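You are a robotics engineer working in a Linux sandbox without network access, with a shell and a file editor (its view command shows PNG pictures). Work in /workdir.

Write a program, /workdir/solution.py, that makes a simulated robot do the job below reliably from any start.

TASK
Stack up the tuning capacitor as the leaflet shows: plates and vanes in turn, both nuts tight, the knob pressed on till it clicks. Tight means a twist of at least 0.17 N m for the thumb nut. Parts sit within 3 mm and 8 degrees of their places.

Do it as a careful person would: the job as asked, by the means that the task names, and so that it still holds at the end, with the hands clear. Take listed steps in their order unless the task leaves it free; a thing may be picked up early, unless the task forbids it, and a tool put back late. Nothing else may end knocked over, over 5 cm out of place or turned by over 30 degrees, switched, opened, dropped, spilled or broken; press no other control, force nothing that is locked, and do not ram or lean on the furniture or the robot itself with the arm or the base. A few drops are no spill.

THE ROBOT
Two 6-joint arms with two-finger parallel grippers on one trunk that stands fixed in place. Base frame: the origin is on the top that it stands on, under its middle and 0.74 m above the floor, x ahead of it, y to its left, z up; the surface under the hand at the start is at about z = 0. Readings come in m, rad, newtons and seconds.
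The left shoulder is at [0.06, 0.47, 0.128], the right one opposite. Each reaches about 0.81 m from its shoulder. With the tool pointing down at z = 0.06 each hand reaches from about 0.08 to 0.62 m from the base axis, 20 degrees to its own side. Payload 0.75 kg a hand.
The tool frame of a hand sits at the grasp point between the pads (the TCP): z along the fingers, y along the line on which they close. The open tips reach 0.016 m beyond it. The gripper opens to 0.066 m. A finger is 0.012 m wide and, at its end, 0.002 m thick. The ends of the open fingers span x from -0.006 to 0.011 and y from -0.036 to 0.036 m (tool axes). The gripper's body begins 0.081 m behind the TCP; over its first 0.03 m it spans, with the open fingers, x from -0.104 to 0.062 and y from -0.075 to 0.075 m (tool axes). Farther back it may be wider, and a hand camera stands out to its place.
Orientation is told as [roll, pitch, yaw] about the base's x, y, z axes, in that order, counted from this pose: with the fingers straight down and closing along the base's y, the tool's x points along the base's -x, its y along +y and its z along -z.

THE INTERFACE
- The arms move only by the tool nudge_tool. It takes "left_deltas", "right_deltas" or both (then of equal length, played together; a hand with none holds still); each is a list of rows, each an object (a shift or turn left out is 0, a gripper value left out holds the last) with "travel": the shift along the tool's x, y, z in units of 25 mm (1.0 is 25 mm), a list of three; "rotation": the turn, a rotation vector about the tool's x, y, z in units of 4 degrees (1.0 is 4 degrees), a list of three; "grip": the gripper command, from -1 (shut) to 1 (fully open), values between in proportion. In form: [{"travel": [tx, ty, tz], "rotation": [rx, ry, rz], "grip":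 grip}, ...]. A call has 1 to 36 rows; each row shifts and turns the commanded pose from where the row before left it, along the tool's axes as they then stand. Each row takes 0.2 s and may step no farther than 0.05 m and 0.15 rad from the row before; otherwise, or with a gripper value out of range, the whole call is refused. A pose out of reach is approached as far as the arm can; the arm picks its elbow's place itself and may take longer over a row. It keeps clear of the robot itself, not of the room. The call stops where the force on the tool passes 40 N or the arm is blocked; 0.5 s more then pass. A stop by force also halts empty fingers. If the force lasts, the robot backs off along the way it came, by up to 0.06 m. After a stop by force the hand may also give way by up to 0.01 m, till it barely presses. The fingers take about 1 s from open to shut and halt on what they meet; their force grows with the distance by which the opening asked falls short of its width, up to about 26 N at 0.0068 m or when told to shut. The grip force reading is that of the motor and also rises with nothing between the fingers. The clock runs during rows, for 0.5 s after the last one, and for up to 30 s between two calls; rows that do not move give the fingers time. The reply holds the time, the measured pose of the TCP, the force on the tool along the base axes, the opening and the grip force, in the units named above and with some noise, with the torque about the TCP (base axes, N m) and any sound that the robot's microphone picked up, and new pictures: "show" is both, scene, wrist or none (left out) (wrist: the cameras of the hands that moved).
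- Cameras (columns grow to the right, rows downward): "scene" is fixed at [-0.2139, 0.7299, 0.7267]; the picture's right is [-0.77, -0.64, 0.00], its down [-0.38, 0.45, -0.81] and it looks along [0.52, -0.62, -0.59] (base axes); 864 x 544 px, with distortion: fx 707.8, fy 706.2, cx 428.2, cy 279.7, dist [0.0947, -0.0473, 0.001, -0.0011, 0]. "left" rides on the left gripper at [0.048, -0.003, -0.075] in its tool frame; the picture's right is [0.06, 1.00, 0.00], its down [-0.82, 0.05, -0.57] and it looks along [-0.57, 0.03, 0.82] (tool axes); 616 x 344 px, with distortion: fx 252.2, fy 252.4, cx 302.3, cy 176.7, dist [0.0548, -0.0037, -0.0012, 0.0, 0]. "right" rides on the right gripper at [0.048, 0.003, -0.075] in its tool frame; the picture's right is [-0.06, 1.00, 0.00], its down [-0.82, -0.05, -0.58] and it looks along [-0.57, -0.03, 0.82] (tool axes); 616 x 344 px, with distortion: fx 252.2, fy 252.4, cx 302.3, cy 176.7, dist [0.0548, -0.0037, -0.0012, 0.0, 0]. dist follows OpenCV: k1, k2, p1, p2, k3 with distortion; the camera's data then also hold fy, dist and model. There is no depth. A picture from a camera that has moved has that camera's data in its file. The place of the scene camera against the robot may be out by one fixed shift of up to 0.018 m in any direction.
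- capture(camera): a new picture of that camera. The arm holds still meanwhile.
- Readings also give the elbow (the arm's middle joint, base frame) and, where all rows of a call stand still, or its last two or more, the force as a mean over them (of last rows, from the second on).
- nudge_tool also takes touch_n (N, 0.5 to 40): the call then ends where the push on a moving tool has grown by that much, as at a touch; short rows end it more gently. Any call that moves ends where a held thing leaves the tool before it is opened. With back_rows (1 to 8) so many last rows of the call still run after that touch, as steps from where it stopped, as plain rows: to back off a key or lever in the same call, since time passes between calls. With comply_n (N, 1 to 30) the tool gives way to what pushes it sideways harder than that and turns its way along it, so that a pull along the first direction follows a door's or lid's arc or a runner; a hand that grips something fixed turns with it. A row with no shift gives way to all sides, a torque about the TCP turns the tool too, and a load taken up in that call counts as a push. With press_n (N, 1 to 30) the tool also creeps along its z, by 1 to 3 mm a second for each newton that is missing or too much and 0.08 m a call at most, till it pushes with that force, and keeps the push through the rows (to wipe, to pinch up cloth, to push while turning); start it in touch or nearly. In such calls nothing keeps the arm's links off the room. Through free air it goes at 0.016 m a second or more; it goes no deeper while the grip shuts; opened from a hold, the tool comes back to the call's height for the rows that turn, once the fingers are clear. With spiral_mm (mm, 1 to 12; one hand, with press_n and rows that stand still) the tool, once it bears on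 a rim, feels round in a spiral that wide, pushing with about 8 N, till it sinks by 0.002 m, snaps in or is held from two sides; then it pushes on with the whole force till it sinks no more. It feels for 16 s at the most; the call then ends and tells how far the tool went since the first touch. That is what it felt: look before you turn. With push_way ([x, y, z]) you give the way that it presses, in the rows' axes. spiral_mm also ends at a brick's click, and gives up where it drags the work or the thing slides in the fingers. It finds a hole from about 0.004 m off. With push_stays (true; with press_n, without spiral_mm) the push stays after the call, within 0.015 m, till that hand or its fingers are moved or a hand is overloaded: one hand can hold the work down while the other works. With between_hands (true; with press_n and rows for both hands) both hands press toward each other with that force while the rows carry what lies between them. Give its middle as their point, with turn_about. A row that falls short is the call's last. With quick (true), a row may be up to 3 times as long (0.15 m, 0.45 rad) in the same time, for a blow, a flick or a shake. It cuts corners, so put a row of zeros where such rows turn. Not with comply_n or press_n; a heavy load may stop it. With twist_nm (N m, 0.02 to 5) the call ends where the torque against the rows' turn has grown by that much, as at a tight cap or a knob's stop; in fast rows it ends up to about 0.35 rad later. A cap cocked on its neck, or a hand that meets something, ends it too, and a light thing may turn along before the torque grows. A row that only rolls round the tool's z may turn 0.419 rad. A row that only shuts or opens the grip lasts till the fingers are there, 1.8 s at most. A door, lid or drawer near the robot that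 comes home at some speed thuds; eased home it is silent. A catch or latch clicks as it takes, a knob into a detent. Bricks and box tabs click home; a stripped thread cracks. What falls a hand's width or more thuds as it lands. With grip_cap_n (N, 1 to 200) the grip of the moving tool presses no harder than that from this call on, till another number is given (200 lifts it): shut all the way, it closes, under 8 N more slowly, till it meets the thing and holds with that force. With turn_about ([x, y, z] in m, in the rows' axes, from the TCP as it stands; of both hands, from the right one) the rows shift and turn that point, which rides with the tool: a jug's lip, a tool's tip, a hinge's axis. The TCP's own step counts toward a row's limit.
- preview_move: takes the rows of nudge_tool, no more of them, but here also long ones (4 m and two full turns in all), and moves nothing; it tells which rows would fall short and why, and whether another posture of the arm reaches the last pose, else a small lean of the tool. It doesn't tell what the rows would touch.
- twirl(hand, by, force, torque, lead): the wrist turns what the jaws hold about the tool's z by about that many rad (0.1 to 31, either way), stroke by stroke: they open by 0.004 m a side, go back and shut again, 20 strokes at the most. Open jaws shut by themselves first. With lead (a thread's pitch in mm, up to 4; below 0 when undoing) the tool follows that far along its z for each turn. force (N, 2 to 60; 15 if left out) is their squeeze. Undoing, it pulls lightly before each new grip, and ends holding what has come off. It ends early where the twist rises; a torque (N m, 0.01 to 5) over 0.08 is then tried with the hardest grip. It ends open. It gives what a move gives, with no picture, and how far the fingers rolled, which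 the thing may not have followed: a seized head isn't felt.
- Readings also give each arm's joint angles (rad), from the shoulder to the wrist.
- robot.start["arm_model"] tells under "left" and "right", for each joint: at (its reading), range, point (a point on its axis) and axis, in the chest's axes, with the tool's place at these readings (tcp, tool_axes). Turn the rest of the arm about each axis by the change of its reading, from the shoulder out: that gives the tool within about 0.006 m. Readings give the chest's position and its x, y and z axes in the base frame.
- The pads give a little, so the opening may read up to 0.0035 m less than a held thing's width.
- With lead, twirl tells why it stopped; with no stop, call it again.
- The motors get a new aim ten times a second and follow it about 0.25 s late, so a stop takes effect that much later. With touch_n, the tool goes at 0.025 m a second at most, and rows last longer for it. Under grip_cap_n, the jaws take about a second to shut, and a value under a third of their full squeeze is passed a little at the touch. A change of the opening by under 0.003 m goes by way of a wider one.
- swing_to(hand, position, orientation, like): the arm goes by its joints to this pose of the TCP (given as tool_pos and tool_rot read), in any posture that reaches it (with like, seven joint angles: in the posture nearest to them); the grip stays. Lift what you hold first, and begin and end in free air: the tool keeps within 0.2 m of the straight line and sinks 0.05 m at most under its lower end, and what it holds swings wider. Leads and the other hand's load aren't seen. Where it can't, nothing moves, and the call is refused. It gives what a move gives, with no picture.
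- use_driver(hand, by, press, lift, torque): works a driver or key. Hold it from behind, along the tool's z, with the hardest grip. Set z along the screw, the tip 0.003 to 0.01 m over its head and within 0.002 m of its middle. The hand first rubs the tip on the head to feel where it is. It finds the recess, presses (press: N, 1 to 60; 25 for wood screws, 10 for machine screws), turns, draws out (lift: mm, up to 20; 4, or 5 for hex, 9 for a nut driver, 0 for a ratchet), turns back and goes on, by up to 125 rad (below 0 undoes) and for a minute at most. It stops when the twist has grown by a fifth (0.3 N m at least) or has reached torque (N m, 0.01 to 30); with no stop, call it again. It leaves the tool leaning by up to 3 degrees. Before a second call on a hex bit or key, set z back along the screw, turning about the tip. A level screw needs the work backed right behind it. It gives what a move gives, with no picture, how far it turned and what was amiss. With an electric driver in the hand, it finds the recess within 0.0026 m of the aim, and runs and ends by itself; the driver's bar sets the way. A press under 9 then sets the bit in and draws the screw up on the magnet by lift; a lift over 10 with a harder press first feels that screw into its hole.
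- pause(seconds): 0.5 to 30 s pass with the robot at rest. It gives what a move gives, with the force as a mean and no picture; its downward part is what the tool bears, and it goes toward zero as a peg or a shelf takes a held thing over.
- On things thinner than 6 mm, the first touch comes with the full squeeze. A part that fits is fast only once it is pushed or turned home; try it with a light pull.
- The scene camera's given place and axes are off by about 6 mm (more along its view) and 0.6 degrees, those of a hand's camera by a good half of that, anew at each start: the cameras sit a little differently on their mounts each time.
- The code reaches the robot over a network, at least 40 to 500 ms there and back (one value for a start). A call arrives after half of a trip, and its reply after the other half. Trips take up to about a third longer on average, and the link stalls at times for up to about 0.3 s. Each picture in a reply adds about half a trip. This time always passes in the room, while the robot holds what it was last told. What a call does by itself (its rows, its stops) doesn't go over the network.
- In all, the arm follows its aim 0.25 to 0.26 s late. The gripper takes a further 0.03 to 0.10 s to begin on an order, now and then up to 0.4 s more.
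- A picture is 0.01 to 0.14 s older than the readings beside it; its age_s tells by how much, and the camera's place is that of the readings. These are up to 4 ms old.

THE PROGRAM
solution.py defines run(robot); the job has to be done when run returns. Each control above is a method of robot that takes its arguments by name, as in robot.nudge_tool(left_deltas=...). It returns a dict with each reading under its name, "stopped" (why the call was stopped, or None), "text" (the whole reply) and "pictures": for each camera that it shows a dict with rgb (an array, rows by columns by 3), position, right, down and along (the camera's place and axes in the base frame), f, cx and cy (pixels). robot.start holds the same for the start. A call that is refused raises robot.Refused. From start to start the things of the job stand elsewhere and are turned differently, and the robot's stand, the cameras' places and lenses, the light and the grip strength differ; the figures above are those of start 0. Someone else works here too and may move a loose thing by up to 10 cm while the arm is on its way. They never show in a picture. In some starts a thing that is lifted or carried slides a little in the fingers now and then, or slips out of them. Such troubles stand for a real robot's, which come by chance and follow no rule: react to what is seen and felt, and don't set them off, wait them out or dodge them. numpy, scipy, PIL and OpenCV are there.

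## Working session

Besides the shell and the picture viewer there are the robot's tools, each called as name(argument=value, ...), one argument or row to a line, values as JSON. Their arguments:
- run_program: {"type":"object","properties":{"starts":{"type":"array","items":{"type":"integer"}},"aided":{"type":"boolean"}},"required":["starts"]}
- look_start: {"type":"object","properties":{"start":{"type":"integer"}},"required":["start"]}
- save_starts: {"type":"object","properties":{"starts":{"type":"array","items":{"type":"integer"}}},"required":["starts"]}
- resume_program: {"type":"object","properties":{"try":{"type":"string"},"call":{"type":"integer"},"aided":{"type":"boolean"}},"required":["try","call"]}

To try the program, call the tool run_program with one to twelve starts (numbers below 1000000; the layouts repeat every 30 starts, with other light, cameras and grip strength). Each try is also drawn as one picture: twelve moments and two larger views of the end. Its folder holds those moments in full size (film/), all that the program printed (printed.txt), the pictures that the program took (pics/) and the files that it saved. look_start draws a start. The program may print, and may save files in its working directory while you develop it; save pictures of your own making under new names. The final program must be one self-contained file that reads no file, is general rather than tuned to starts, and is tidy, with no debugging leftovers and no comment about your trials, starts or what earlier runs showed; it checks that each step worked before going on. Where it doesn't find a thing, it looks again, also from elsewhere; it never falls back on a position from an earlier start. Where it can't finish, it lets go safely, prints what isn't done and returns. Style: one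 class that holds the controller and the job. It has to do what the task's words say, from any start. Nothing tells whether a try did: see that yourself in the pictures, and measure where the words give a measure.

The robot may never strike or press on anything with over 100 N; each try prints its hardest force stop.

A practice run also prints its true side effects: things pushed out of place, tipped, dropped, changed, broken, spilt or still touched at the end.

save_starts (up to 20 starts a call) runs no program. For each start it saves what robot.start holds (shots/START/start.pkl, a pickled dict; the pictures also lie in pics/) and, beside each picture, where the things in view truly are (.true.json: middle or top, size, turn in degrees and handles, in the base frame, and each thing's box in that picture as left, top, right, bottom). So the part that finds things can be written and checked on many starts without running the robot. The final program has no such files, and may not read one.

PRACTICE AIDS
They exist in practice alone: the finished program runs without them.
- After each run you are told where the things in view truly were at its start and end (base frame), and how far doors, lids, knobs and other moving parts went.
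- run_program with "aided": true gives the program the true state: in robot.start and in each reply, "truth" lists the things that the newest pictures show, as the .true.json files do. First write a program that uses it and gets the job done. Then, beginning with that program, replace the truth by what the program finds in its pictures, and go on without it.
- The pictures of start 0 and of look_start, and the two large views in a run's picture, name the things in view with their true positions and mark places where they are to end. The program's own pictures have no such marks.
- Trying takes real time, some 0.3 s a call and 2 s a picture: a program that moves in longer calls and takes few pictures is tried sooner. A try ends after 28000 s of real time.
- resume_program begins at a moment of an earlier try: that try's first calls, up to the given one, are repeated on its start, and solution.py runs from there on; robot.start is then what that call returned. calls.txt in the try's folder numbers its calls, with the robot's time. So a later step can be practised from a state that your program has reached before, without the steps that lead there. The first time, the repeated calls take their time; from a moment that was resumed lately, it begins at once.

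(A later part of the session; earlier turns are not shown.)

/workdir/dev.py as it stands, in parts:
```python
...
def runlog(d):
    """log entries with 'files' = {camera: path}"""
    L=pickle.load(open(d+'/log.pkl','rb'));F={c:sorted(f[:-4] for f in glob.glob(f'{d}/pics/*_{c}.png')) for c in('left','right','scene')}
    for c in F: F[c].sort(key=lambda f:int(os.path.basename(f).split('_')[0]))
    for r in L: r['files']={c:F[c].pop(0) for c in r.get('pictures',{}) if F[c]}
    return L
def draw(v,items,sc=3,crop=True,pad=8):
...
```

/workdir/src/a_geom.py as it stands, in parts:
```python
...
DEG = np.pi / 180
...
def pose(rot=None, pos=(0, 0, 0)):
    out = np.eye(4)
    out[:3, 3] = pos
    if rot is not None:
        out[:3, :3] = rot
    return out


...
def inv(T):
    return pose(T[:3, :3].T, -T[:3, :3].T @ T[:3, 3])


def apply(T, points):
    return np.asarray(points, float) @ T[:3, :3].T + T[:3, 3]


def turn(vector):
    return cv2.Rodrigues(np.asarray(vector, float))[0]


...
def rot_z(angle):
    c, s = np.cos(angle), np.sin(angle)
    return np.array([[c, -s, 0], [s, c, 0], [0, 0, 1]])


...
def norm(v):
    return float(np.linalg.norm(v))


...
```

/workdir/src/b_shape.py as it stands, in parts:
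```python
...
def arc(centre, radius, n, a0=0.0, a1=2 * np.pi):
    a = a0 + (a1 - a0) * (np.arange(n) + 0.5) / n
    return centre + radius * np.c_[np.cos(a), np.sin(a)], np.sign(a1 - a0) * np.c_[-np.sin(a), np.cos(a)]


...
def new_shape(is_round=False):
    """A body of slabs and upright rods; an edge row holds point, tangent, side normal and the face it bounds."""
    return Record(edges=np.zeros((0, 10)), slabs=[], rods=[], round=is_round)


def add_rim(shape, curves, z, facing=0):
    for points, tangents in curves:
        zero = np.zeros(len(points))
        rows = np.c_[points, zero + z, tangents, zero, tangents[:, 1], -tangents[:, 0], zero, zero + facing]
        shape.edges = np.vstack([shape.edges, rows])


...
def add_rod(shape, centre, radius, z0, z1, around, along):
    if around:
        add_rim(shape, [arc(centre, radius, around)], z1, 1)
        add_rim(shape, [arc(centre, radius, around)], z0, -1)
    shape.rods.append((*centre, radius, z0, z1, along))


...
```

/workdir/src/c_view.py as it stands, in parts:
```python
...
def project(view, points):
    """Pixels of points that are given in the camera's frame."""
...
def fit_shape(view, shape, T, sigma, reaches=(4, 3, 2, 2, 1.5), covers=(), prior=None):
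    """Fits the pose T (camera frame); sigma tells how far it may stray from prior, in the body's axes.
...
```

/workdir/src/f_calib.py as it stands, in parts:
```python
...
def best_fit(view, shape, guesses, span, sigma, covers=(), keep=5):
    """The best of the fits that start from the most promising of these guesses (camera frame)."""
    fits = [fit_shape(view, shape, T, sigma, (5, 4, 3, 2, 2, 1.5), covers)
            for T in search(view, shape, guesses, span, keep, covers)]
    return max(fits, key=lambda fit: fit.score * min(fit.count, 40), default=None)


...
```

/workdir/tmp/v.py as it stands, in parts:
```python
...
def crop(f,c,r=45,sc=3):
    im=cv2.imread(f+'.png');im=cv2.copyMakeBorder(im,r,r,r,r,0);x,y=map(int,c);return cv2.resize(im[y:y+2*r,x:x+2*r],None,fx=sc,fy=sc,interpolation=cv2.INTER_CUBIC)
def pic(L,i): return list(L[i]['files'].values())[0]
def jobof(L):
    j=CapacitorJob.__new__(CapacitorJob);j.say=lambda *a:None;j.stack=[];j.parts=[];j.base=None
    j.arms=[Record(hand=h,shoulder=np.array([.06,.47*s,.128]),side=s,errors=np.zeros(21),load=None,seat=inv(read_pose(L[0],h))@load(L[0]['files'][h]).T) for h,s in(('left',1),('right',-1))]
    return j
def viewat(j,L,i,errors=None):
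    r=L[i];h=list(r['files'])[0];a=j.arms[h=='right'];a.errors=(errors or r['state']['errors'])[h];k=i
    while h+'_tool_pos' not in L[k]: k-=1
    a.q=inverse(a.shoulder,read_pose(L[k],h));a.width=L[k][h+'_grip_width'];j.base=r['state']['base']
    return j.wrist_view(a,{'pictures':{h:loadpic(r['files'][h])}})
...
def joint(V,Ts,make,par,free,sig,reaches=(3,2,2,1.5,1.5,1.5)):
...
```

```bash
cd /workdir; cat src/n_see.py src/r_parts.py; cat dev.py tmp/v.py pm.py tr.sh
```

```text
    # ------------------------------------------------------------ seeing

    def look(self, arm, q=None, **options):
        """Travels to q, if given, and takes a picture with the hand's camera."""
        if q is None or not self.travel(arm, q, show='wrist', still=2, **options):
            self.send(arm, [], still=1 + 2 * bool(options), show='wrist', **options)
        return self.wrist_view(arm, self.reply)

    def wrist_view(self, arm, reply):
        view = view_of(reply['pictures'][arm.hand])
        view.arm, view.q, view.width = arm, arm.q, arm.width
        view.T = true_tool(arm, arm.q) @ camera_seat(arm)
        mask_fingers(view, camera_seat(arm), max(arm.width, 0.002))
        view.mat = mat_mask(view)
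        view.mat_colour = np.log(np.median(view.image[view.mat], 0) + 4) if view.mat.any() else np.log(np.full(3, 100))
        return view

    def survey(self, turned=0.0, height=0.3):
        """Pictures from high up that together show the whole table."""
        views = []
        for arm in self.arms:
            self.make_way(arm)
            poses = [pose(rot_z(heading * arm.side + turned) @ DOWN, (x, y * arm.side, height)) for x, y, heading in SURVEY]
            readings = [q for q in (readings_for(arm, T) for T in poses) if q is not None and self.clearance(arm, q) > 0.02]
            views += [self.look(arm, q, grip=OPEN) for q in sorted(readings, key=lambda q: q[5])]
        return views

    def look_around(self, target, distance, count):
        """Pictures of a place from count sides, taken by the nearer arm."""
        arm = min(self.arms, key=lambda arm: norm(arm.shoulder - target))
        options, views = self.viewpoints(arm, target, distance, 18 * DEG, 0.02), []
        self.make_way(arm)
        while options and len(views) < count:
            views.append(self.look(arm, next_viewpoint(options, [view.q for view in views]).q, grip=OPEN))
        return views

    def map_table(self, views):
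        """Finds the bare mat, the walls at its edges and the leaflet, by what is now known of the arms."""
        for view in views:
            view.T = true_tool(view.arm, view.q) @ camera_seat(view.arm)
        self.mat = np.any([mat_at(view, GRID) > 0 for view in views], 0)
        solid = cv2.morphologyEx(self.mat.astype(np.uint8), cv2.MORPH_OPEN, np.ones((5, 5)))
        self.back_wall = GRID[solid.sum(1) > 25, 0, 0].max()
        self.side_wall = GRID[0, solid.sum(0) > 25, 1].min()
        self.table_edge = GRID[0, solid.sum(0) > 25, 1].max()
        self.leaflet = fit_leaflet(views)
        self.say('map', self.back_wall, self.side_wall, self.table_edge, twist_of(self.leaflet))  #dbg

    def viewpoints(self, arm, target, distance, angle, margin):
        """Readings from which the camera sees target at this distance, this angle off the tool's axis."""
        outward = rot_z(np.arctan2(*(target - arm.shoulder)[1::-1]))
        sight = np.array([-np.sin(angle), 0, np.cos(angle)])
        found = []
        for lean, sideways in itertools.product((0, -0.35, 0.3, 0.6, 0.85), (0, -0.3, 0.3)):
            for heading in np.arange(-5, 6) * 0.55:
                rot = outward @ turn((sideways, -lean, 0)) @ rot_z(heading) @ DOWN
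                way = rot @ sight
                T = pose(rot, target - distance * way - rot @ arm.seat[:3, 3])
                q = readings_for(arm, T) if way[2] < -0.55 and T[2, 3] > 0.045 + margin else None
                if q is not None and self.clearance(arm, q) > margin:
                    found.append(Record(q=q, way=way, lean=np.hypot(lean, sideways)))
        return found

    def sight_fingers(self, arm, view):
        """Measures how the camera sits on the hand from the outline of the fingers."""
        bare = Record(**{**vars(view), 'clear': np.pad(np.ones_like(view.clear)[4:-4, 4:-4], 4), 'responses': None})
        guesses = [inv(camera_seat(arm)) @ shift(z=z) for z in (-0.004, 0, 0.004)]
        fit = best_fit(bare, finger_shape(view.width), guesses, 20, [0.004] * 3 + [0.005] * 3)
        if fit is not None and fit.score > 0.55:
            self.sightings.append(sighting_of(view, fit, None, [0.0001] * 3 + [0.001] * 3))
        self.say('fingers', arm.hand, fit and fit.score)  #dbg

    def sight_base(self, view, doubt):
        """Fits the base in a wrist view, where it is expected within doubt (m); None if it is not there."""
        T = inv(view.T) @ self.base
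        steps = (-1, 0, 1) if doubt > 0.006 else (0,)
        guesses = [turned_about(T @ shift(z=0.5 * doubt * z), BASE.middle, turn(np.array(tip) * min(2 * doubt, 0.06)))
                   for z in steps for tip in itertools.product(steps, repeat=3)]
        span = min(doubt * view.f[0] / norm(T[:3, 3]) * 1.5 + 3, 60)
        fit = best_fit(view, stacked_shape(self.stack), guesses, span, [0.01] * 3 + [0.1] * 3)
        self.say('base', view.arm.hand, fit and (fit.score, fit.count, twist_of(inv(T) @ fit.T) * 1e3))  #dbg
        return fit if fit is not None and fit.score > 0.5 and fit.count > 60 else None

    def calibrate(self, arm, count, doubt):
        """Looks at the base from count sides, and learns from that where the base, the tool and the camera are."""
        self.make_way(arm)
        taken, good = [], 0
        while good < count and len(taken) < 2 + 2 * good:
            target = apply(self.base, (0, 0, 0.03))
            options = (self.viewpoints(arm, target, 0.22, 20 * DEG, 0.015 + doubt)
                       or self.viewpoints(arm, target, 0.3, 30 * DEG, 0.015 + doubt))
            if not options:
                break
            taken.append(next_viewpoint(options, taken).q)
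            view = self.look(arm, taken[-1], grip=OPEN)
            if sum(s.arm is arm and s.mark is None for s in self.sightings) < 3:
                self.sight_fingers(arm, view)
            fit = self.sight_base(view, doubt)
            if fit is not None:
                self.sightings.append(sighting_of(view, fit, len(self.marks) - 1, [0.0003] * 3 + [0.002] * 3))
                self.marks = adjust(self.arms, self.sightings, self.marks)
                self.base = self.marks[-1]
                good += 1
                doubt = max(0.005, doubt / 2.2)
        self.say('calibrated', arm.hand, arm.errors[:6] / DEG, arm.errors[12:15] * 1e3, twist_of(self.base))  #dbg
        return good >= min(count, 3)

    def locate(self, view, kind, T, doubt, thorough):
        """Fits a loose part that is expected within doubt (m) of T; thorough, it tries all leans and turns."""
        middle = apply(T, kind.middle)
        if not thorough:
            rotations = [T[:3, :3] @ turn(tip) for tip in 0.1 * np.vstack([np.zeros(3), np.eye(3), -np.eye(3)])]
            heights = middle[2] + np.array([-0.003, 0.003])
        else:
            leans = (0.2, 0.45, 0.8, 1.57) if kind.round else (0.2, 0.42)
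            tips = [np.eye(3)] + [turn(rot_z(a)[:, 0] * lean) for lean in leans for a in np.arange(8) * np.pi / 4]
            yaws = (0,) if kind.round else yaw_of(T) + np.array([-0.09, 0, 0.09])
            rotations = [tip @ rot_z(yaw) for tip in tips for yaw in yaws]
            heights = (0.006, 0.014, 0.022) if kind.round else (0.008, 0.019)
        back = inv(view.T)
        guesses = [back @ pose(rot, (*middle[:2], z) - rot @ kind.middle) for rot in rotations for z in heights]
        span = min(doubt * view.f[0] / norm(apply(back, middle)) + 3, 50)
        covers = [] if self.base is None else [(BASE.shape, back @ self.base)]
        fit = best_fit(view, kind.shape, guesses, span, [0.01] * 3 + [0.2] * 3, covers, 8)
        if kind.round:
            upright = [back @ shift(*middle[:2], z - kind.middle[2]) for z in heights]
            fit = plainer(best_fit(view, kind.shape, upright, span, [0.01] * 3 + [0.005] * 3, covers), fit)
        self.say('locate', kind.name, fit and (fit.score, fit.count, apply(view.T @ fit.T, kind.middle), tilt_of(view.T @ fit.T) / DEG))  #dbg
        if fit is None or fit.score < kind.least_score or fit.count < 25:
            return None
        return placed_fit(view, kind, fit)

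    def sight_part(self, view, part):
        """Improves what is known of a part's pose by a close view; tells whether the part is there."""
        seen = None if part.view is None else self.locate(view, part.kind, part.T, 0.005, False)
        if seen is None or seen.score < 0.7:
            fits = [seen, self.locate(view, part.kind, part.T, 0.015, True)]
            seen = max((fit for fit in fits if fit is not None), key=lambda fit: fit.score, default=None)
        if seen is None or seen.score + colour_merit(view, part.kind, seen.T) < part.kind.least_score - 0.08:
            return False
        seen = seen if part.spread is None else fuse(part.kind, part, seen)
        part.T, part.spread, part.score, part.view = seen.T, seen.spread, seen.score, view
        sight = apply(part.T, part.kind.middle) - view.T[:3, 3]
        part.T = shift(*sight / sight[2] * max(0.0, -0.001 - lowest_point(part))) @ part.T
        return True

    def base_below(self, view):
        """The base's pose as the hand over it sees it, past the part that it carries; None if it is not there."""
        load = view.arm.load
        covers = [] if load is None else [(load.kind.shape, inv(camera_seat(view.arm)) @ load.T)]
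        expected = inv(view.T) @ self.base
        sigma = (0.003, 0.003, 0.001, 0.004, 0.004, 0.03)
        for span, turns, least in ((12, 1, 0.5), (40, 4, 0.65)):
            guesses = [expected @ flat(0, 0, yaw) for yaw in np.arange(-turns, turns + 1) * 0.035]
            fit = best_fit(view, stacked_shape(self.stack), guesses, span, sigma, covers, 2)
            self.say('below', fit and (fit.score, fit.count, twist_of(inv(expected) @ fit.T) * 1e3))  #dbg
            if fit is not None and fit.score > least and fit.count > 25:
                seen = view.T @ fit.T
                if fit.count > 50 and np.linalg.norm(apply(seen, PINS) - apply(self.base, PINS), axis=1).max() > 0.005:
                    self.base = flat(*seen[:2, 3], yaw_of(seen))
                return seen
        return None

    def inspect_load(self, view, doubt):
        """Measures how the carried part sits in the hand; tells whether it is there."""
        arm, load = view.arm, view.arm.load
        seat = camera_seat(arm)
        contact = apply(inv(load.T), (0.003, 0, TIP - 0.004))
        tips = np.vstack([np.zeros(3), np.eye(3), -np.eye(3), 2 * np.eye(3)[:2], -2 * np.eye(3)[:2]]) * 20 * doubt
        guesses = [inv(seat) @ shift(z=z) @ turned_about(load.T, contact, turn(tip)) for tip in tips for z in (-doubt / 2, doubt / 2)]
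        fit = best_fit(view, load.kind.shape, guesses, 3 + doubt * 3500, [0.003] * 3 + [0.1] * 3)
        if load.kind.round:
            fit = plainer(best_fit(view, load.kind.shape, guesses[:2], 3 + doubt * 3500, [0.003] * 3 + [0.005] * 3), fit)
        self.say('load', fit and (fit.score, fit.count, twist_of(inv(load.T) @ seat @ fit.T) * 1e3))  #dbg
        if fit is None or fit.score < load.kind.least_score - 0.1 or fit.count < 15:
            return False
        load.T = seat @ fit.T
        return True

    # ------------------------------------------------------------ finding the loose parts

    def unclaimed(self, above):
        """The cells of a view from above in which neither the capacitor nor a known part shows."""
        bodies = [apply(part.T, part.kind.points) for part in self.parts]
        bodies += [apply(self.base, BASE.points[BASE.points[:, 2] < 0.03])]
        bodies += [apply(self.base @ step.seat, step.kind.points) for step in self.stack]
        taken = cv2.dilate(np.max([silhouette(above.view, body) for body in bodies], 0), np.ones((4, 4)))
        return shows(Record(clear=1 - taken), project(above.view, apply(inv(above.view.T), above.grid)))

    def missing(self, kind):
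        """How many parts of a kind are still wanted, and neither known to lie somewhere nor in a hand."""
        wanted = sum(step.kind is kind for step in assembly_steps()[len(self.stack):])
        return wanted - sum(thing is not None and thing.kind is kind for thing in self.parts + [arm.load for arm in self.arms])

    def find_parts(self, views, least):
        """Searches these views for the parts that are missing, the big kinds first."""
        aboves = [above for above in map(from_above, views) if above is not None]
        tables = [self.open_table(above) for above in aboves]
        for kind in (END_PLATE, PLATE, VANE, KNOB, NUT, COLLAR):
            missing, places, found = self.missing(kind), [], []
            for above, table in zip(aboves, tables) if missing > 0 else ():
                above.allowed = table & self.unclaimed(above)
                places += likely_places(above, kind, 4)
            for place in sorted(places, key=lambda place: -place.merit)[:12 + 6 * missing]:
                if sum(part.score > 0.8 for part in found) >= missing:
                    break
                if not any(overlap(part, new_part(kind, place.T)) for part in found if part.score > 0.7 or kind.round):
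                    found.append(self.spot(place, kind, aboves))
            for part in found:
                part.score -= 0.08 * sum(other.kind is kind and overlap(part, other) for other in self.lost)
            for part in sorted(found, key=lambda part: -part.score):
                if part.score > least and self.missing(kind) > 0 and not any(overlap(part, other) for other in self.parts):
                    self.parts.append(part)
            self.log += found  #dbg
            self.say('found', kind.name, len(places), [(round(p.score, 2), apply(p.T, kind.middle)) for p in self.parts if p.kind is kind])  #dbg

    def spot(self, place, kind, aboves):
        """The part at a likely place, scored by shape and colour; a small one is judged in several views."""
        def judged(view, T):
            fit = self.locate(view, kind, T, 0.01, True)
            if fit is None or abs(apply(fit.T, kind.middle)[2] - 0.012) > 0.035:
                return new_part(kind, T, 0.3)
            return new_part(kind, fit.T, fit.score + colour_merit(view, kind, fit.T))

        turns = [np.eye(4)] + [turned_about(np.eye(4), kind.middle, rot_z(np.pi))] * (len(kind.holes) > 1)
        part = max((judged(place.view, place.T @ about) for about in turns), key=lambda part: part.score)
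        if kind.round and part.score > 0.4:
            middle = apply(place.T, kind.middle)
            others = [above.view for above in aboves if above.view is not place.view and open_at(above, middle, kind.radius)]
            others = [judged(view, place.T) for view in sorted(others, key=lambda view: norm(view.T[:3, 3] - middle))[:2]]
            score = (sum(other.score for other in (part, *others)) + 0.2) / (1.3 + len(others))
            part = max((part, *others), key=lambda part: part.score)
            part.score = score
        return part
import os; os.environ['OMP_NUM_THREADS']='1'; os.environ['OPENBLAS_NUM_THREADS']='1'
import glob,json,pickle,sys,time
sys.path.insert(0,'/workdir')
from mont import mont
for _f in sorted(glob.glob('/workdir/src/*.py')):
    if os.path.basename(_f)<'m': exec(compile(open(_f).read(),_f,'exec'))
_j=''.join(open(f).read() for f in sorted(glob.glob('/workdir/src/*.py')) if os.path.basename(f)>='m')
if _j: open('/workdir/tmp/JOB.py','w').write(_j);exec(compile(_j,'/workdir/tmp/JOB.py','exec'))
np.set_printoptions(linewidth=200,suppress=True,precision=4)
def loadpic(path):
    p=json.load(open(path+'.json'));p['rgb']=cv2.imread(path+'.png')[...,::-1].copy();return p
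def load(path): return view_of(loadpic(path))
def runlog(d):
    """log entries with 'files' = {camera: path}"""
    L=pickle.load(open(d+'/log.pkl','rb'));F={c:sorted(f[:-4] for f in glob.glob(f'{d}/pics/*_{c}.png')) for c in('left','right','scene')}
    for c in F: F[c].sort(key=lambda f:int(os.path.basename(f).split('_')[0]))
    for r in L: r['files']={c:F[c].pop(0) for c in r.get('pictures',{}) if F[c]}
    return L
def draw(v,items,sc=3,crop=True,pad=8):
    im=cv2.resize(v.rgb[...,::-1],None,fx=sc,fy=sc,interpolation=cv2.INTER_CUBIC);A=[]
    for k,(S,T,*cov) in enumerate(items):
        _,uv,_=seen_edges(v,S,T,*cov);A.append(uv)
        for u in (uv+.5)*sc-.5: cv2.circle(im,tuple((u*8).round().astype(int)),7,[(255,0,255),(255,255,0),(0,0,255),(255,0,0)][k%4],-1,cv2.LINE_AA,3)
    uv=np.vstack(A) if A else []
    if crop and len(uv):
        a=np.maximum((uv.min(0)-pad)*sc,0).astype(int);b=((uv.max(0)+pad)*sc).astype(int);im=im[a[1]:b[1],a[0]:b[0]]
    return im
def truth(s):
    T={}
    for f in sorted(glob.glob(f'/workdir/shots/{s%30}/pics/*.true.json')):
        for t in json.load(open(f))['things']: T[(t['name'],tuple(t['centre']))]=t
    return list(T.values())
exec(open('dev.py').read())
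def crop(f,c,r=45,sc=3):
    im=cv2.imread(f+'.png');im=cv2.copyMakeBorder(im,r,r,r,r,0);x,y=map(int,c);return cv2.resize(im[y:y+2*r,x:x+2*r],None,fx=sc,fy=sc,interpolation=cv2.INTER_CUBIC)
def pic(L,i): return list(L[i]['files'].values())[0]
def jobof(L):
    j=CapacitorJob.__new__(CapacitorJob);j.say=lambda *a:None;j.stack=[];j.parts=[];j.base=None
    j.arms=[Record(hand=h,shoulder=np.array([.06,.47*s,.128]),side=s,errors=np.zeros(21),load=None,seat=inv(read_pose(L[0],h))@load(L[0]['files'][h]).T) for h,s in(('left',1),('right',-1))]
    return j
def viewat(j,L,i,errors=None):
    r=L[i];h=list(r['files'])[0];a=j.arms[h=='right'];a.errors=(errors or r['state']['errors'])[h];k=i
    while h+'_tool_pos' not in L[k]: k-=1
    a.q=inverse(a.shoulder,read_pose(L[k],h));a.width=L[k][h+'_grip_width'];j.base=r['state']['base']
    return j.wrist_view(a,{'pictures':{h:loadpic(r['files'][h])}})
def nearest(v,r,name):
    T=[t for t in r['truth'] if t['name']==name]
    return min(T,key=lambda t:norm(t['centre']-v.T[:3,3])) if T else None
def joint(V,Ts,make,par,free,sig,reaches=(3,2,2,1.5,1.5,1.5)):
    par=dict(par);Ts=list(Ts);T0=list(Ts)
    for reach in reaches:
        S=make(par);Sk=[make({**par,k:par[k]+.01}) for k in free];H=np.eye(len(free))*1.;g=np.zeros(len(free));R=[]
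        for i,v in enumerate(V):
            Ts[i]=T=fit_shape(v,S,Ts[i],sig,(reach,),prior=T0[i]).T;eye=inv(T)[:3,3]
            P,tg,seen=outline(S,eye);pl=apply(T,P);uv=project(v,pl);seen&=shows(v,uv);al=project(v,pl+tg@T[:3,:3].T*1e-4)-uv;al/=np.linalg.norm(al,axis=1)[:,None]+1e-9
            P,uv,n=P[seen],uv[seen],np.c_[al[seen,1],-al[seen,0]];off,st=find_edges(v,uv,n,np.ceil(reach),.6*reach)
            J=((np.array([project(v,apply(T@twist(d),P)) for d in np.eye(6)*1e-5])-uv)*n).sum(2).T/1e-5
            K=((np.array([project(v,apply(T,outline(s,eye)[0][seen])) for s in Sk])-uv)*n).sum(2).T/.01
            w=np.minimum(st/15,1)/(1+(off/(.35*reach))**2)**2/.25;A=np.linalg.inv(J.T@(w[:,None]*J)+np.diag(1/np.square(sig)));B=K.T@(w[:,None]*J)
            pr=J.T@(w*off)-twist_of(inv(T0[i])@T)/np.square(sig)
            H+=K.T@(w[:,None]*K)-B@A@B.T;g+=K.T@(w*off)-B@A@pr;R.append(off[st>0])
        x=np.linalg.solve(H,g)*1.3
        for k,d in zip(free,x): par[k]+=d
    sd=np.sqrt(np.diag(np.linalg.inv(H)))
    print(' '.join(f'{k}={par[k]:.2f}({s:.2f})' for k,s in zip(free,sd)),'mad',np.median(np.abs(np.concatenate(R))).round(3))
    return par,Ts
# pm.py RUN scale cols call...   montage of the pictures taken at (or last before) these calls
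import sys,pickle,glob,os
from mont import mont
def files(d):
    L=pickle.load(open(d+'/log.pkl','rb'));F={c:sorted((f for f in glob.glob(f'{d}/pics/*_{c}.png')),key=lambda f:int(os.path.basename(f).split('_')[0])) for c in('left','right','scene')}
    return {i:[F[c].pop(0) for c in r.get('pictures',{}) if F[c]] for i,r in enumerate(L) if r.get('pictures')}
fs=[];lab=[]
for a in sys.argv[3:]:
    if '_start' in a: P=files('runs/'+a);run=a;continue
    i=max(k for k in P if k<=int(a));fs.append(P[i][0]);lab.append(f'{run} {i} {os.path.basename(P[i][0])}')
if os.path.exists('tmp/m1.png'): os.remove('tmp/m1.png')
mont(fs,'tmp/m1.png',int(sys.argv[2]),float(sys.argv[1]),lab)
#!/bin/bash
# tr.sh RUN [from to]  : compact trace
grep -v " locate \| below \| load \| base \(left\|right\)\| fingers \| settle \| grasp \(left\|right\)\|s    \[" runs/$1/trace.txt | sed -e 's/; the commanded pose is now the measured one//; s/(the readings are from after the stop)//; s/\(SEAT.*\) (.*/\1/' | awk -v a=${2:-0} -v b=${3:-99999} '$1>=a && $1<=b' | cut -c1-150
```

```bash
cd /workdir; for s in 7 11 28 14 3 24; do echo == $s; grep "ODD" runs/024_start$s/trace.txt; done; cat > tmp/t9.py <<'EOF'
exec(open('tmp/v.py').read())
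rows=[]
for s in (7,11,28,14,3,24):
    L=runlog(f'runs/024_start{s}');j=jobof(L);row=[]
    for i,r in enumerate(L):
        if r.get('tag')=='odd' and r.get('files'):
            v=viewat(j,L,i)
            T=[t for t in r['truth'] if t['name'] in('thumb nut','red collar') and t['tilt']>30]
            if not T: continue
            t=min(T,key=lambda t:norm(t['centre']-v.T[:3,3]))
            c=project(v,apply(inv(v.T),np.array(t['centre'])));print(s,i,t['name'],t['centre'],t['size'],t['tilt'],c)
            row.append(crop(pic(L,i),c,40,4))
    rows.append(row)
ims=[im for row in rows for im in row]
while len(ims)%6: ims.append(np.zeros_like(ims[0]))
cv2.imwrite('tmp/m1.png',np.vstack([np.hstack(ims[k:k+6]) for k in range(0,len(ims),6)]))
EOF
python3 tmp/t9.py
```

```text
== 7
29 133s ODD thumb nut [0.3710 -0.6080 0.0085] 180
== 11
29 134s ODD thumb nut [0.2190 -0.3530 0.0135] 90
== 28
29 135s ODD collar [0.3670 -0.1810 0.0092] 90
== 14
28 131s ODD collar [0.2750 -0.4190 0.0053] 180
== 3
28 134s ODD thumb nut [0.2010 -0.3380 0.0125] 44
== 24
28 134s ODD collar [0.4310 -0.3370 0.0103] 42
7 31 thumb nut [0.371, -0.608, 0.007] [0.025, 0.025, 0.013] 180 [312.7219 104.9408]
7 32 thumb nut [0.371, -0.608, 0.007] [0.025, 0.025, 0.013] 180 [309.5916  96.6594]
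7 34 thumb nut [0.371, -0.608, 0.007] [0.025, 0.025, 0.013] 180 [310.0395 102.8989]
11 31 thumb nut [0.219, -0.353, 0.012] [0.025, 0.025, 0.013] 90 [306.5079  92.6495]
11 32 thumb nut [0.219, -0.353, 0.012] [0.025, 0.025, 0.013] 90 [307.5391  94.1859]
11 34 thumb nut [0.219, -0.353, 0.012] [0.025, 0.025, 0.013] 90 [308.2376  97.3215]
28 31 red collar [0.367, -0.181, 0.009] [0.018, 0.018, 0.01] 90 [311.4936  83.5304]
28 32 red collar [0.367, -0.181, 0.009] [0.018, 0.018, 0.01] 90 [316.4989  85.7377]
28 34 red collar [0.367, -0.181, 0.009] [0.018, 0.018, 0.01] 90 [315.5198  89.8853]
3 30 thumb nut [0.201, -0.338, 0.011] [0.025, 0.025, 0.013] 44 [312.5547 109.8154]
3 31 thumb nut [0.201, -0.338, 0.011] [0.025, 0.025, 0.013] 44 [314.7375 103.3089]
3 33 thumb nut [0.201, -0.338, 0.011] [0.025, 0.025, 0.013] 44 [315.7383 102.9822]
24 30 red collar [0.431, -0.337, 0.01] [0.018, 0.018, 0.01] 42 [303.7201 101.9746]
24 31 red collar [0.431, -0.337, 0.01] [0.018, 0.018, 0.01] 42 [303.7736 103.9578]
24 33 red collar [0.431, -0.337, 0.01] [0.018, 0.018, 0.01] 42 [304.2339 108.0124]
```

View /workdir/tmp/m1.png

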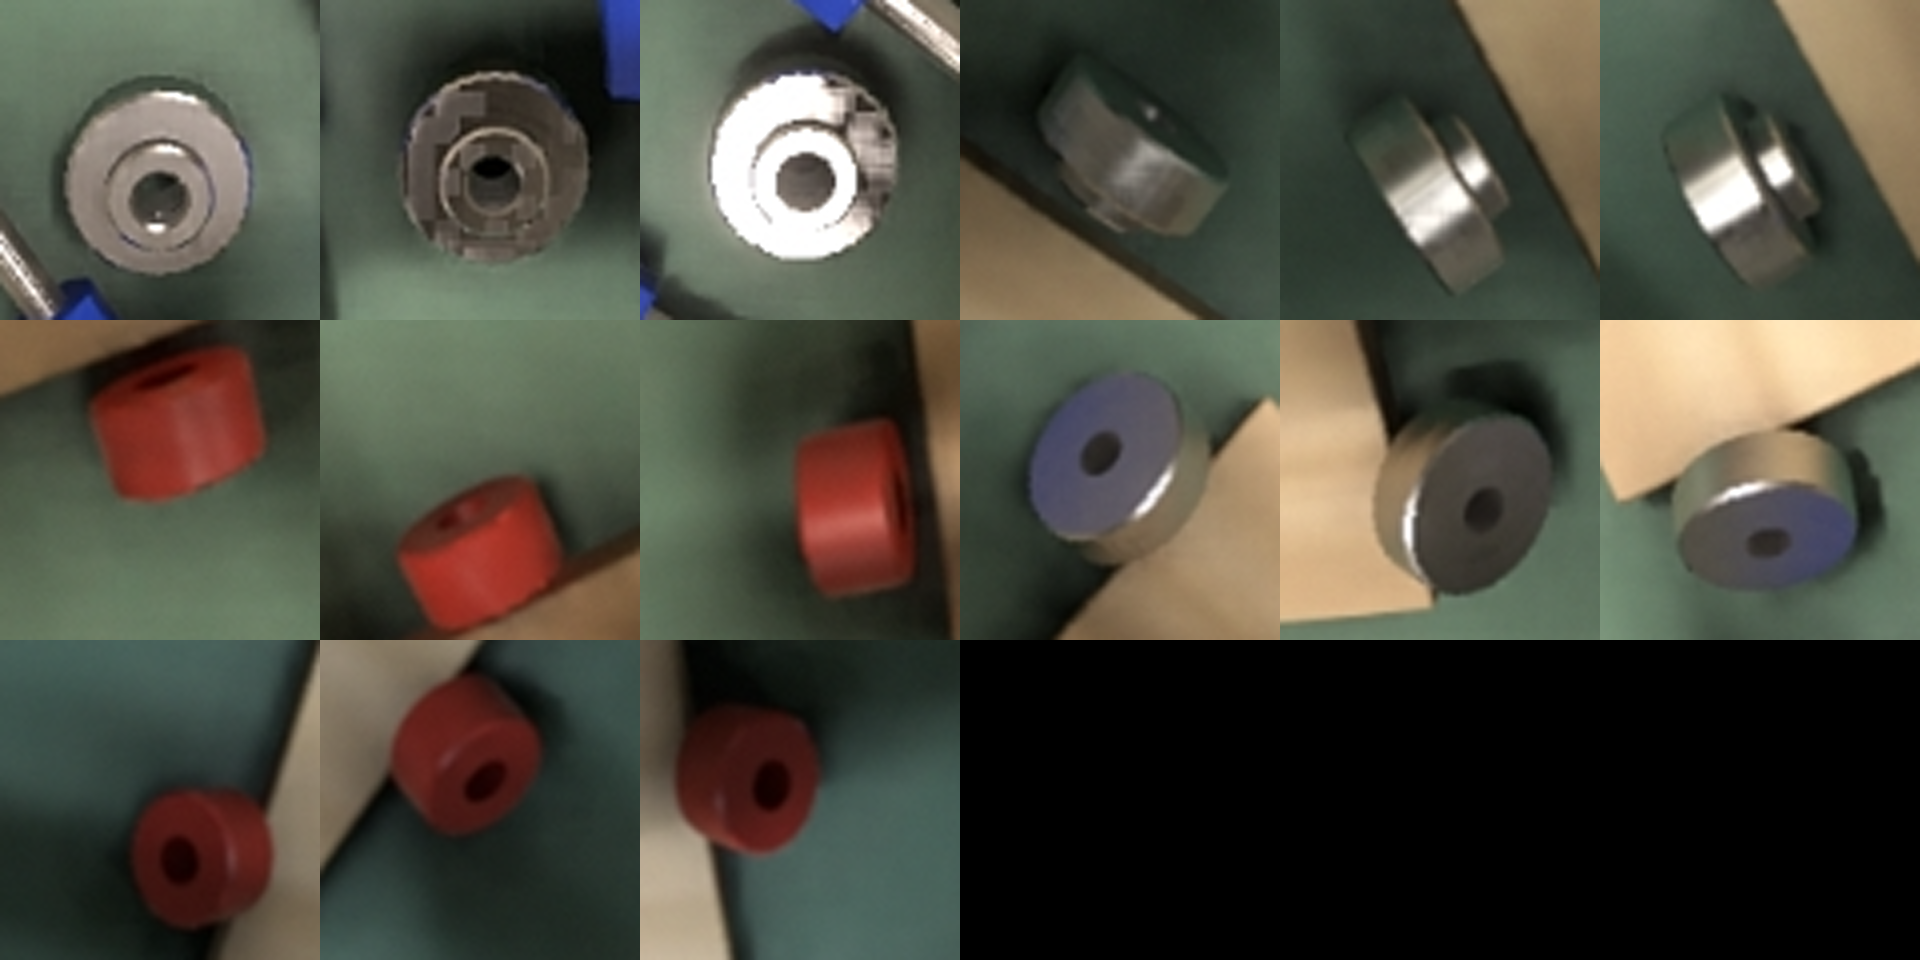

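```bash
cd /workdir; cat src/f_calib.py | sed -n 1,60p; cat > tmp/t10.py <<'EOF'
exec(open('tmp/v.py').read())
def make(p):
    shape = new_shape(True)
    add_rod(shape, (0, 0), p['r'], p['z'], p['h'], 40, 4)
    add_rod(shape, (0, 0), p['b'], 0, p['z'], 24, 2)
    add_rim(shape, [arc((0, 0), p['o'], 18)], p['h'])
    add_rim(shape, [arc((0, 0), p['o'], 18)], 0)
    return shape
par=dict(r=12.05,z=4,h=13,b=7,o=3.3)
V=[];Ts=[]
for s in (7,11,3):
    L=runlog(f'runs/024_start{s}');j=jobof(L)
    for i,r in enumerate(L):
        if r.get('tag')=='odd' and r.get('files'):
            v=viewat(j,L,i)
            t=min([t for t in r['truth'] if t['name'] in('thumb nut',) and t['tilt']>30],key=lambda t:norm(t['centre']-v.T[:3,3]))
            G=[inv(v.T)@pose(R,np.array(t['centre'])-R@(0,0,.0065)) for a in np.arange(24)*np.pi/12 for R in [turn(rot_z(a)[:,0]*t['tilt']*DEG)]]
            f=best_fit(v,make(par),G,20,[.01]*3+[.05]*3,(),12);T=v.T@f.T
            print(s,i,f.score,f.count,T[:3,2],apply(T,(0,0,.0065)))
            V.append(v);Ts.append(f.T)
par,Ts=joint(V,Ts,make,par,['r','z','h','b','o'],[.004]*3+[.1]*3)
ims=[cv2.resize(draw(v,[(make(par),T)],5),(320,320)) for v,T in zip(V,Ts)]
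print([round(fit_shape(v,make(par),T,[.004]*3+[.1]*3).score,2) for v,T in zip(V,Ts)])
while len(ims)%5: ims.append(np.zeros_like(ims[0]))
cv2.imwrite('tmp/m1.png',np.vstack([np.hstack(ims[k:k+5]) for k in range(0,len(ims),5)]))
EOF
python3 tmp/t10.py
```

```text
# ---------------------------------------------------------------- calibration

ERROR_SPREAD = np.r_[[0.03] * 6, 1e-4, 0.002, 0.002, 0.008, 0.008, 1e-4, [0.003] * 3, [0.004] * 3]
STAND_SPREAD = np.array([0.004, 0.012, 0.002])
FLAT_SPREAD = np.array([0.1, 0.1, 0.0003, 0.001, 0.001, 0.5])


def covariance(fit, slack):
    """The uncertainty of a fit in the body's axes, widened by slack for what the edges do not tell."""
    return np.linalg.inv(fit.information / 2 + np.diag([1e3] * 3 + [4] * 3)) + np.diag(np.square(slack))


def adjust(arms, sightings, marks):
    """Finds the arms' errors and the poses of the marks that best explain the sightings of marks and fingers."""
    def unpack(x):
        return ({arm.hand: np.r_[e, x[36:39]] for arm, e in zip(arms, x[:36].reshape(2, 18))},
                [flat(*T[:2, 3], yaw_of(T)) @ twist(d) for T, d in zip(marks, x[39:].reshape(-1, 6))])

    def misfit(x):
        errors, placed = unpack(x)
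        seats = {arm.hand: camera_seat(arm, errors[arm.hand]) for arm in arms}
        out = [x / spread]
        for s in sightings:
            seen = seats[s.arm.hand] @ s.T
            if s.mark is not None:
                seen = inv(placed[s.mark]) @ true_tool(s.arm, s.q, errors[s.arm.hand]) @ seen
            r = s.weight @ twist_of(seen)
            out.append(r / (1 + r @ r / 30) ** 0.25)
        return np.concatenate(out)

    spread = np.r_[ERROR_SPREAD, ERROR_SPREAD, STAND_SPREAD, np.tile(FLAT_SPREAD, len(marks))]
    start = np.r_[arms[0].errors[:18], arms[1].errors, np.zeros(6 * len(marks))]
    errors, placed = unpack(least_squares(misfit, start, x_scale=np.minimum(spread, 0.01), ftol=1e-4, max_nfev=25).x)
    for arm in arms:
        arm.errors = errors[arm.hand]
    return placed


def sighting_of(view, fit, mark, slack):
    weight = np.linalg.cholesky(np.linalg.inv(covariance(fit, slack))).T
    return Record(arm=view.arm, q=view.q, T=fit.T, mark=mark, weight=weight)


def next_viewpoint(options, taken):
    """Of these viewpoints, a steep one in a posture unlike the readings that were taken before."""
    def novelty(q):
        return min((norm((q - before) * (3, 2, 2, 2, 2, 0.8)) for before in taken), default=-0.2 * abs(q[5]))

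    return max(options, key=lambda option: novelty(option.q) - option.lean - 1.5 * option.way[2])


def mask_fingers(view, seat, width):
    corners = np.array([(7.95, 0, 17.5), (-2.24, 0, 17.05), (-21.26, 5.22, -35), (-27, 7, -50), (-30, 90, -60),
                        (18.6, 90, -31.5), (18.6, 50, -31.5), (18.0, 23, -31), (16.09, 20.02, -25)]) * MM
    hidden = np.zeros_like(view.clear)
    for side in (-1, 1):
        pixels = project(view, apply(inv(seat), (corners + (0, width / 2, 0)) * (1, side, 1)))
        cv2.fillPoly(hidden, [np.rint(pixels).astype(np.int32)], 1)
7 31 0.7782385488001022 122 [ 0.0041 -0.0043 -1.    ] [ 0.3721 -0.6097  0.0083]
7 32 0.7443611550495334 109 [-0.0208 -0.038  -0.9991] [ 0.3705 -0.6093  0.0075]
7 34 0.6733000389900827 114 [-0.0309 -0.0133 -0.9994] [ 0.3707 -0.6078  0.006 ]
11 31 0.6599802379811163 84 [-0.9997  0.0238  0.0037] [ 0.2182 -0.3525  0.0125]
11 32 0.6194909963124582 56 [-0.9997  0.0222 -0.0091] [ 0.2171 -0.358   0.0097]
11 34 0.529387435042989 95 [-0.999  -0.0175  0.0414] [ 0.2151 -0.3569  0.007 ]
3 30 0.8400924235114623 84 [ 0.0068 -0.7115  0.7026] [ 0.2    -0.3386  0.0099]
3 31 0.8055596534103702 85 [-0.0028 -0.7221  0.6918] [ 0.1991 -0.339   0.0112]
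3 33 0.8046518211147657 86 [-0.0107 -0.7104  0.7037] [ 0.1995 -0.3402  0.0106]
r=12.19(0.12) z=4.17(0.08) h=13.05(0.15) b=6.81(0.07) o=3.35(0.05) mad 0.249
[0.8, 0.76, 0.75, 0.6, 0.66, 0.51, 0.84, 0.82, 0.82]
```

View /workdir/tmp/m1.png

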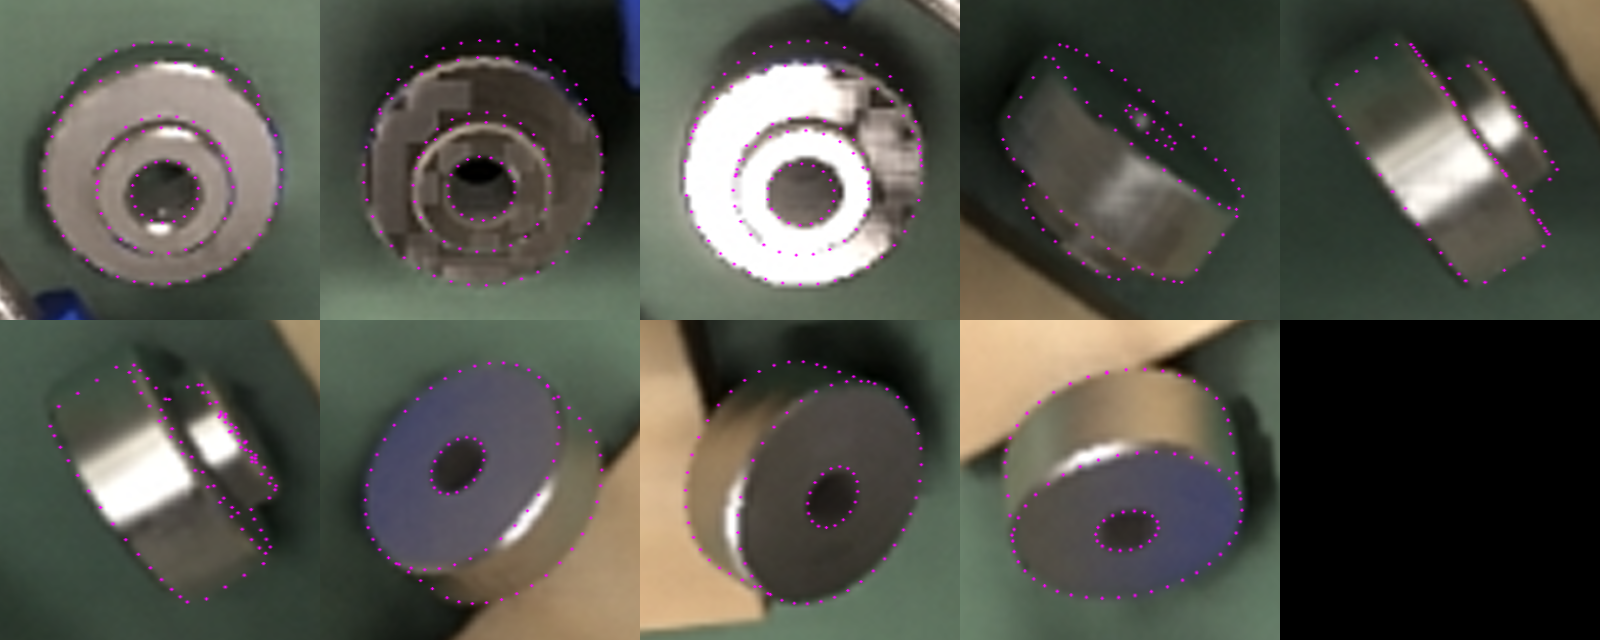

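```bash
cd /workdir; sed -n 60,95p src/f_calib.py; cat tmp/sets.py tmp/t5.py tmp/t6.py; cat src/g_map.py; grep -n "def open_table" -A14 src/q_base.py
```

```text
        cv2.fillPoly(hidden, [np.rint(pixels).astype(np.int32)], 1)
    view.clear[cv2.dilate(hidden, np.ones((7, 7), np.uint8)) > 0] = 0
    view.responses = None


def best_fit(view, shape, guesses, span, sigma, covers=(), keep=5):
    """The best of the fits that start from the most promising of these guesses (camera frame)."""
    fits = [fit_shape(view, shape, T, sigma, (5, 4, 3, 2, 2, 1.5), covers)
            for T in search(view, shape, guesses, span, keep, covers)]
    return max(fits, key=lambda fit: fit.score * min(fit.count, 40), default=None)


def plainer(plain, free):
    """A round thing's lean is hard to see: the fit with the lean as expected wins unless it is clearly worse."""
    return plain if free is None or plain is not None and plain.score > free.score - 0.09 else free


def placed_fit(view, kind, fit):
    """A fit in the base frame, with its uncertainty in the base's axes; small things are unsure in depth."""
    T = view.T @ fit.T
    both = np.kron(np.eye(2), T[:3, :3])
    depth = np.r_[T[:3, 3] - view.T[:3, 3], 0, 0, 0] * 0.00015 / kind.radius
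    spread = both @ covariance(fit, [0.0004] * 3 + [0.004] * 3) @ both.T + np.outer(depth, depth)
    return Record(T=T, spread=spread, score=fit.score)


def fuse(kind, a, b):
    """The pose that agrees best with two fits of the same part; the later one, b, if they disagree."""
    rot = align(a.T[:3, 2], b.T[:3, 2]) if kind.round else b.T[:3, :3] @ a.T[:3, :3].T
    step = np.r_[b.T[:3, 3] - a.T[:3, 3], turn_of(rot)]
    weighed = np.linalg.solve(a.spread + b.spread, step)
    if step @ weighed > 60:
        return b
    step = a.spread @ weighed
    return Record(T=pose(turn(step[3:]) @ a.T[:3, :3], a.T[:3, 3] + step[:3]), score=max(a.score, b.score),
                  spread=a.spread @ np.linalg.solve(a.spread + b.spread, b.spread))
exec(open('tmp/v.py').read())
KINDS={'notched plate':PLATE,'brass vane':VANE,'ceramic end plate':END_PLATE,'red collar':COLLAR,'thumb nut':NUT,'fluted black knob':KNOB}
def survey_set(d):
    """job, views (calibrated), truth"""
    L=runlog('runs/'+d);s=int(d.split('start')[1]);j=jobof(L);I=[i for i,r in enumerate(L) if r['tag']=='survey' and r['files']]
    last=[r for r in L if r['tag']=='calib'][-1];k=[i for i,r in enumerate(L) if r is last][0];st=L[min(k+1,len(L)-1)]['state']
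    V=[viewat(j,L,i,st['errors']) for i in I];j.base=st['base'];j.marks=[j.base];j.lost=[];j.map_table(V)
    T={(t['name'],tuple(t['centre'])):t for t in truth(s)+[t for r in L[:17] for t in r.get('truth',[])] if t['name'] in KINDS}
    return j,V,list(T.values())
SETS=['012_start9','012_start20','012_start22','012_start27','022_start0','022_start5','022_start10','022_start18']
exec(open('tmp/sets.py').read())
for d in sys.argv[1:]:
    j,V,TT=survey_set(d);t0=time.time();j.log=[];j.find_parts(V,.5);txt=f'{d} {time.time()-t0:.0f}s n={len(j.log)}'
    def who(k,T):
        p=apply(T,k.middle);t=min(TT,key=lambda t:norm(np.subtract(t['centre'][:2],p[:2])));return t if norm(np.subtract(t['centre'][:2],p[:2]))<.018 and KINDS[t['name']] is k else None
    got=[who(p.kind,p.T) for p in j.parts]
    txt+=' | '+' '.join(f'{p.kind.name[:2]}{p.score:.2f}'+('' if t else f'!FALSE{apply(p.T,p.kind.middle)}') for p,t in zip(j.parts,got))
    txt+=''.join(f'\n   MISSED {t["name"]} {t["centre"]} {t["tilt"]}' for t in TT if not any(t is g for g in got))
    for p,t in zip(j.parts,got):
        if t and not p.kind.round and abs(wrap(yaw_of(p.T)-t['yaw']*DEG))>.15: txt+=f'\n   YAW {t["name"]} {wrap(yaw_of(p.T)-t["yaw"]*DEG):.2f}'
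    txt+='   false: '+' '.join(f'{p.kind.name[:2]}{p.score:.2f}' for p in j.log if not who(p.kind,p.T) and p.score>.4)
    print(txt)
exec(open('tmp/sets.py').read())
ims=[];labs=[]
for d in sys.argv[2:]:
    j,V,TT=survey_set(d);K=[k for k in KINDS.values() if k.name.startswith(sys.argv[1])][0]
    for t in TT:
        k=KINDS[t['name']]
        if k is not K: j.parts.append(new_part(k,flat(*t['centre'][:2],t['yaw']*DEG,t['centre'][2]-.006)@shift(*-k.middle[:2])))
    P=[]
    for v in V:
        A=from_above(v);A.allowed=j.open_table(A)&j.unclaimed(A);P+=likely_places(A,K,4)
    for pl in sorted(P,key=lambda p:-p.merit)[:16]:
        v=pl.view;p=apply(pl.T,K.middle);t=min(TT,key=lambda t:norm(np.subtract(t['centre'][:2],p[:2])));ok=norm(np.subtract(t['centre'][:2],p[:2]))<.02 and KINDS[t['name']] is K
        f=j.locate(v,K,pl.T,.01,True);T=f.T if f else pl.T
        im=draw(v,[(K.shape,inv(v.T)@T)],4,crop=False);uv=project(v,apply(inv(v.T),p));r=88;im=cv2.copyMakeBorder(im,r,r,r,r,0);x,y=map(int,uv*4)
        ims.append(im[y:y+2*r,x:x+2*r]);labs.append(f'{"T" if ok else "f"} {pl.merit:.2f} {f.score if f else 0:.2f} {colour_merit(v,K,T):.2f}')
mont(ims,'tmp/m1.png',8,1,labs)


# ---------------------------------------------------------------- the table from above

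CELL = 0.003
GRID = np.stack(np.meshgrid(np.arange(0, 0.84, CELL), np.arange(-0.78, 0.78, CELL), 0.0, indexing='ij'), -1)[:, :, 0]
SURVEY = ((0.22, 0.4, -2.62), (0.38, 0.4, -2.62), (0.3, 0.1, -1.05), (0.45, 0.4, 0.52), (0.38, 0.4, 1.05), (0.38, 0.2, 2.09))


def mat_mask(view):
    """The pixels that show the bare green mat."""
    smooth = cv2.blur(view.image, (3, 3)) + 4
    chroma = np.log(smooth[..., 1:2] / smooth[..., ::2])
    green = (chroma.sum(-1) > 0.22) & (chroma[..., 0] > 0.05) & (chroma[..., 1] > -0.05) & (view.clear > 0)
    if green.sum() < 300:
        return np.zeros_like(green)
    return (np.linalg.norm(chroma - np.median(chroma[green], 0), axis=-1) < 0.15) & (view.clear > 0)


def mat_at(view, points, within_reach=0.6):
    """For points in the base frame: 1 where the view shows mat, -1 where it shows something else, 0 if unseen."""
    local = apply(inv(view.T), points)
    pixels = project(view, local)
    column, row = np.moveaxis(np.clip(np.rint(pixels), 0, np.subtract(view.clear.shape[::-1], 1)).astype(int), -1, 0)
    seen = (view.clear[row, column] > 0) & (local[..., 2] > 0.03) & (np.linalg.norm(local, axis=-1) < within_reach)
    return seen * (2 * view.mat[row, column].astype(int) - 1)


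def fit_leaflet(views):
    """The leaflet's pose: its face hides the mat, which shows just outside of it."""
    def rim(margin):
        side, rise = np.linspace(-1, 1, 17) * (LEAFLET_HALF - 0.01), np.linspace(0.05, 0.9, 8)
        edges = [np.c_[LEAFLET_DEPTH * (rise - 1), 0 * rise + s * (LEAFLET_HALF + margin), LEAFLET_HEIGHT * rise] for s in (-1, 1)]
        return np.vstack([np.c_[0 * side - LEAFLET_DEPTH - margin, side, 0 * side], *edges])

    inner, outer = np.vstack([rim(-0.004), rim(-0.02)]), np.vstack([rim(0.004), rim(0.012)])
    best = np.array([0.6, 0.0, 0.0])
    for step, count in ((0.016, 11), (0.006, 4), (0.002, 3)):
        steps = np.arange(-count, count + 1) * step
        trials = best + np.array(list(itertools.product(steps, steps, np.array([-2.5, 0, 2.5]) * step)))
        inside, beside = (np.array([apply(flat(*trial), points) for trial in trials]) for points in (inner, outer))
        scores = sum((mat_at(v, beside) > 0).sum(1) - 1.5 * (mat_at(v, inside) > 0).sum(1) for v in views)
        best = trials[np.argmax(scores)]
    return flat(*best)


def swept(points, way, margin):
    """Which points (in the base's frame) its slab comes within margin of, as it is moved by way."""
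    half, way = np.array([0.079, 0.061]) + margin, np.where(np.abs(way[:2]) < 1e-6, 1e-6, way[:2])
    enter, leave = np.sort([(points[:, :2] - half) / way, (points[:, :2] + half) / way], 0)
    return np.maximum(enter.max(1), 0) < np.minimum(leave.min(1), 1)
4:    def open_table(self, above):
5-        """The cells of a view from above that show the table, with none of the tall things before it."""
6-        coarse, eye = above.grid[1::3, 1::3], above.view.T[:3, 3]
7-        cells, gaps = coarse.reshape(-1, 3), []
8-        for height in (0.0, 0.03, 0.06, 0.1, 0.15, 0.2):
9-            points = cells + (eye - cells) * min(1.0, height / eye[2])
10-            gaps += [self.beyond_room(points, False) - 0.04 * height]
11-            gaps += [beyond_column(points, arm.shoulder, 0.1, 0.03) for arm in self.arms]
12-        free = (np.min(gaps, 0) > 0) & (cells[:, 0] > 0.02) & (cells[:, 1] < self.table_edge)
13-        free = cv2.resize(free.reshape(coarse.shape[:2]).astype(np.uint8), above.clear.shape[::-1])
14-        return free * above.clear > 0
15-
16-    def find_base(self, views):
17-        """Searches these views for the base and marks its place; tells whether it was found."""
18-        places = []
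```

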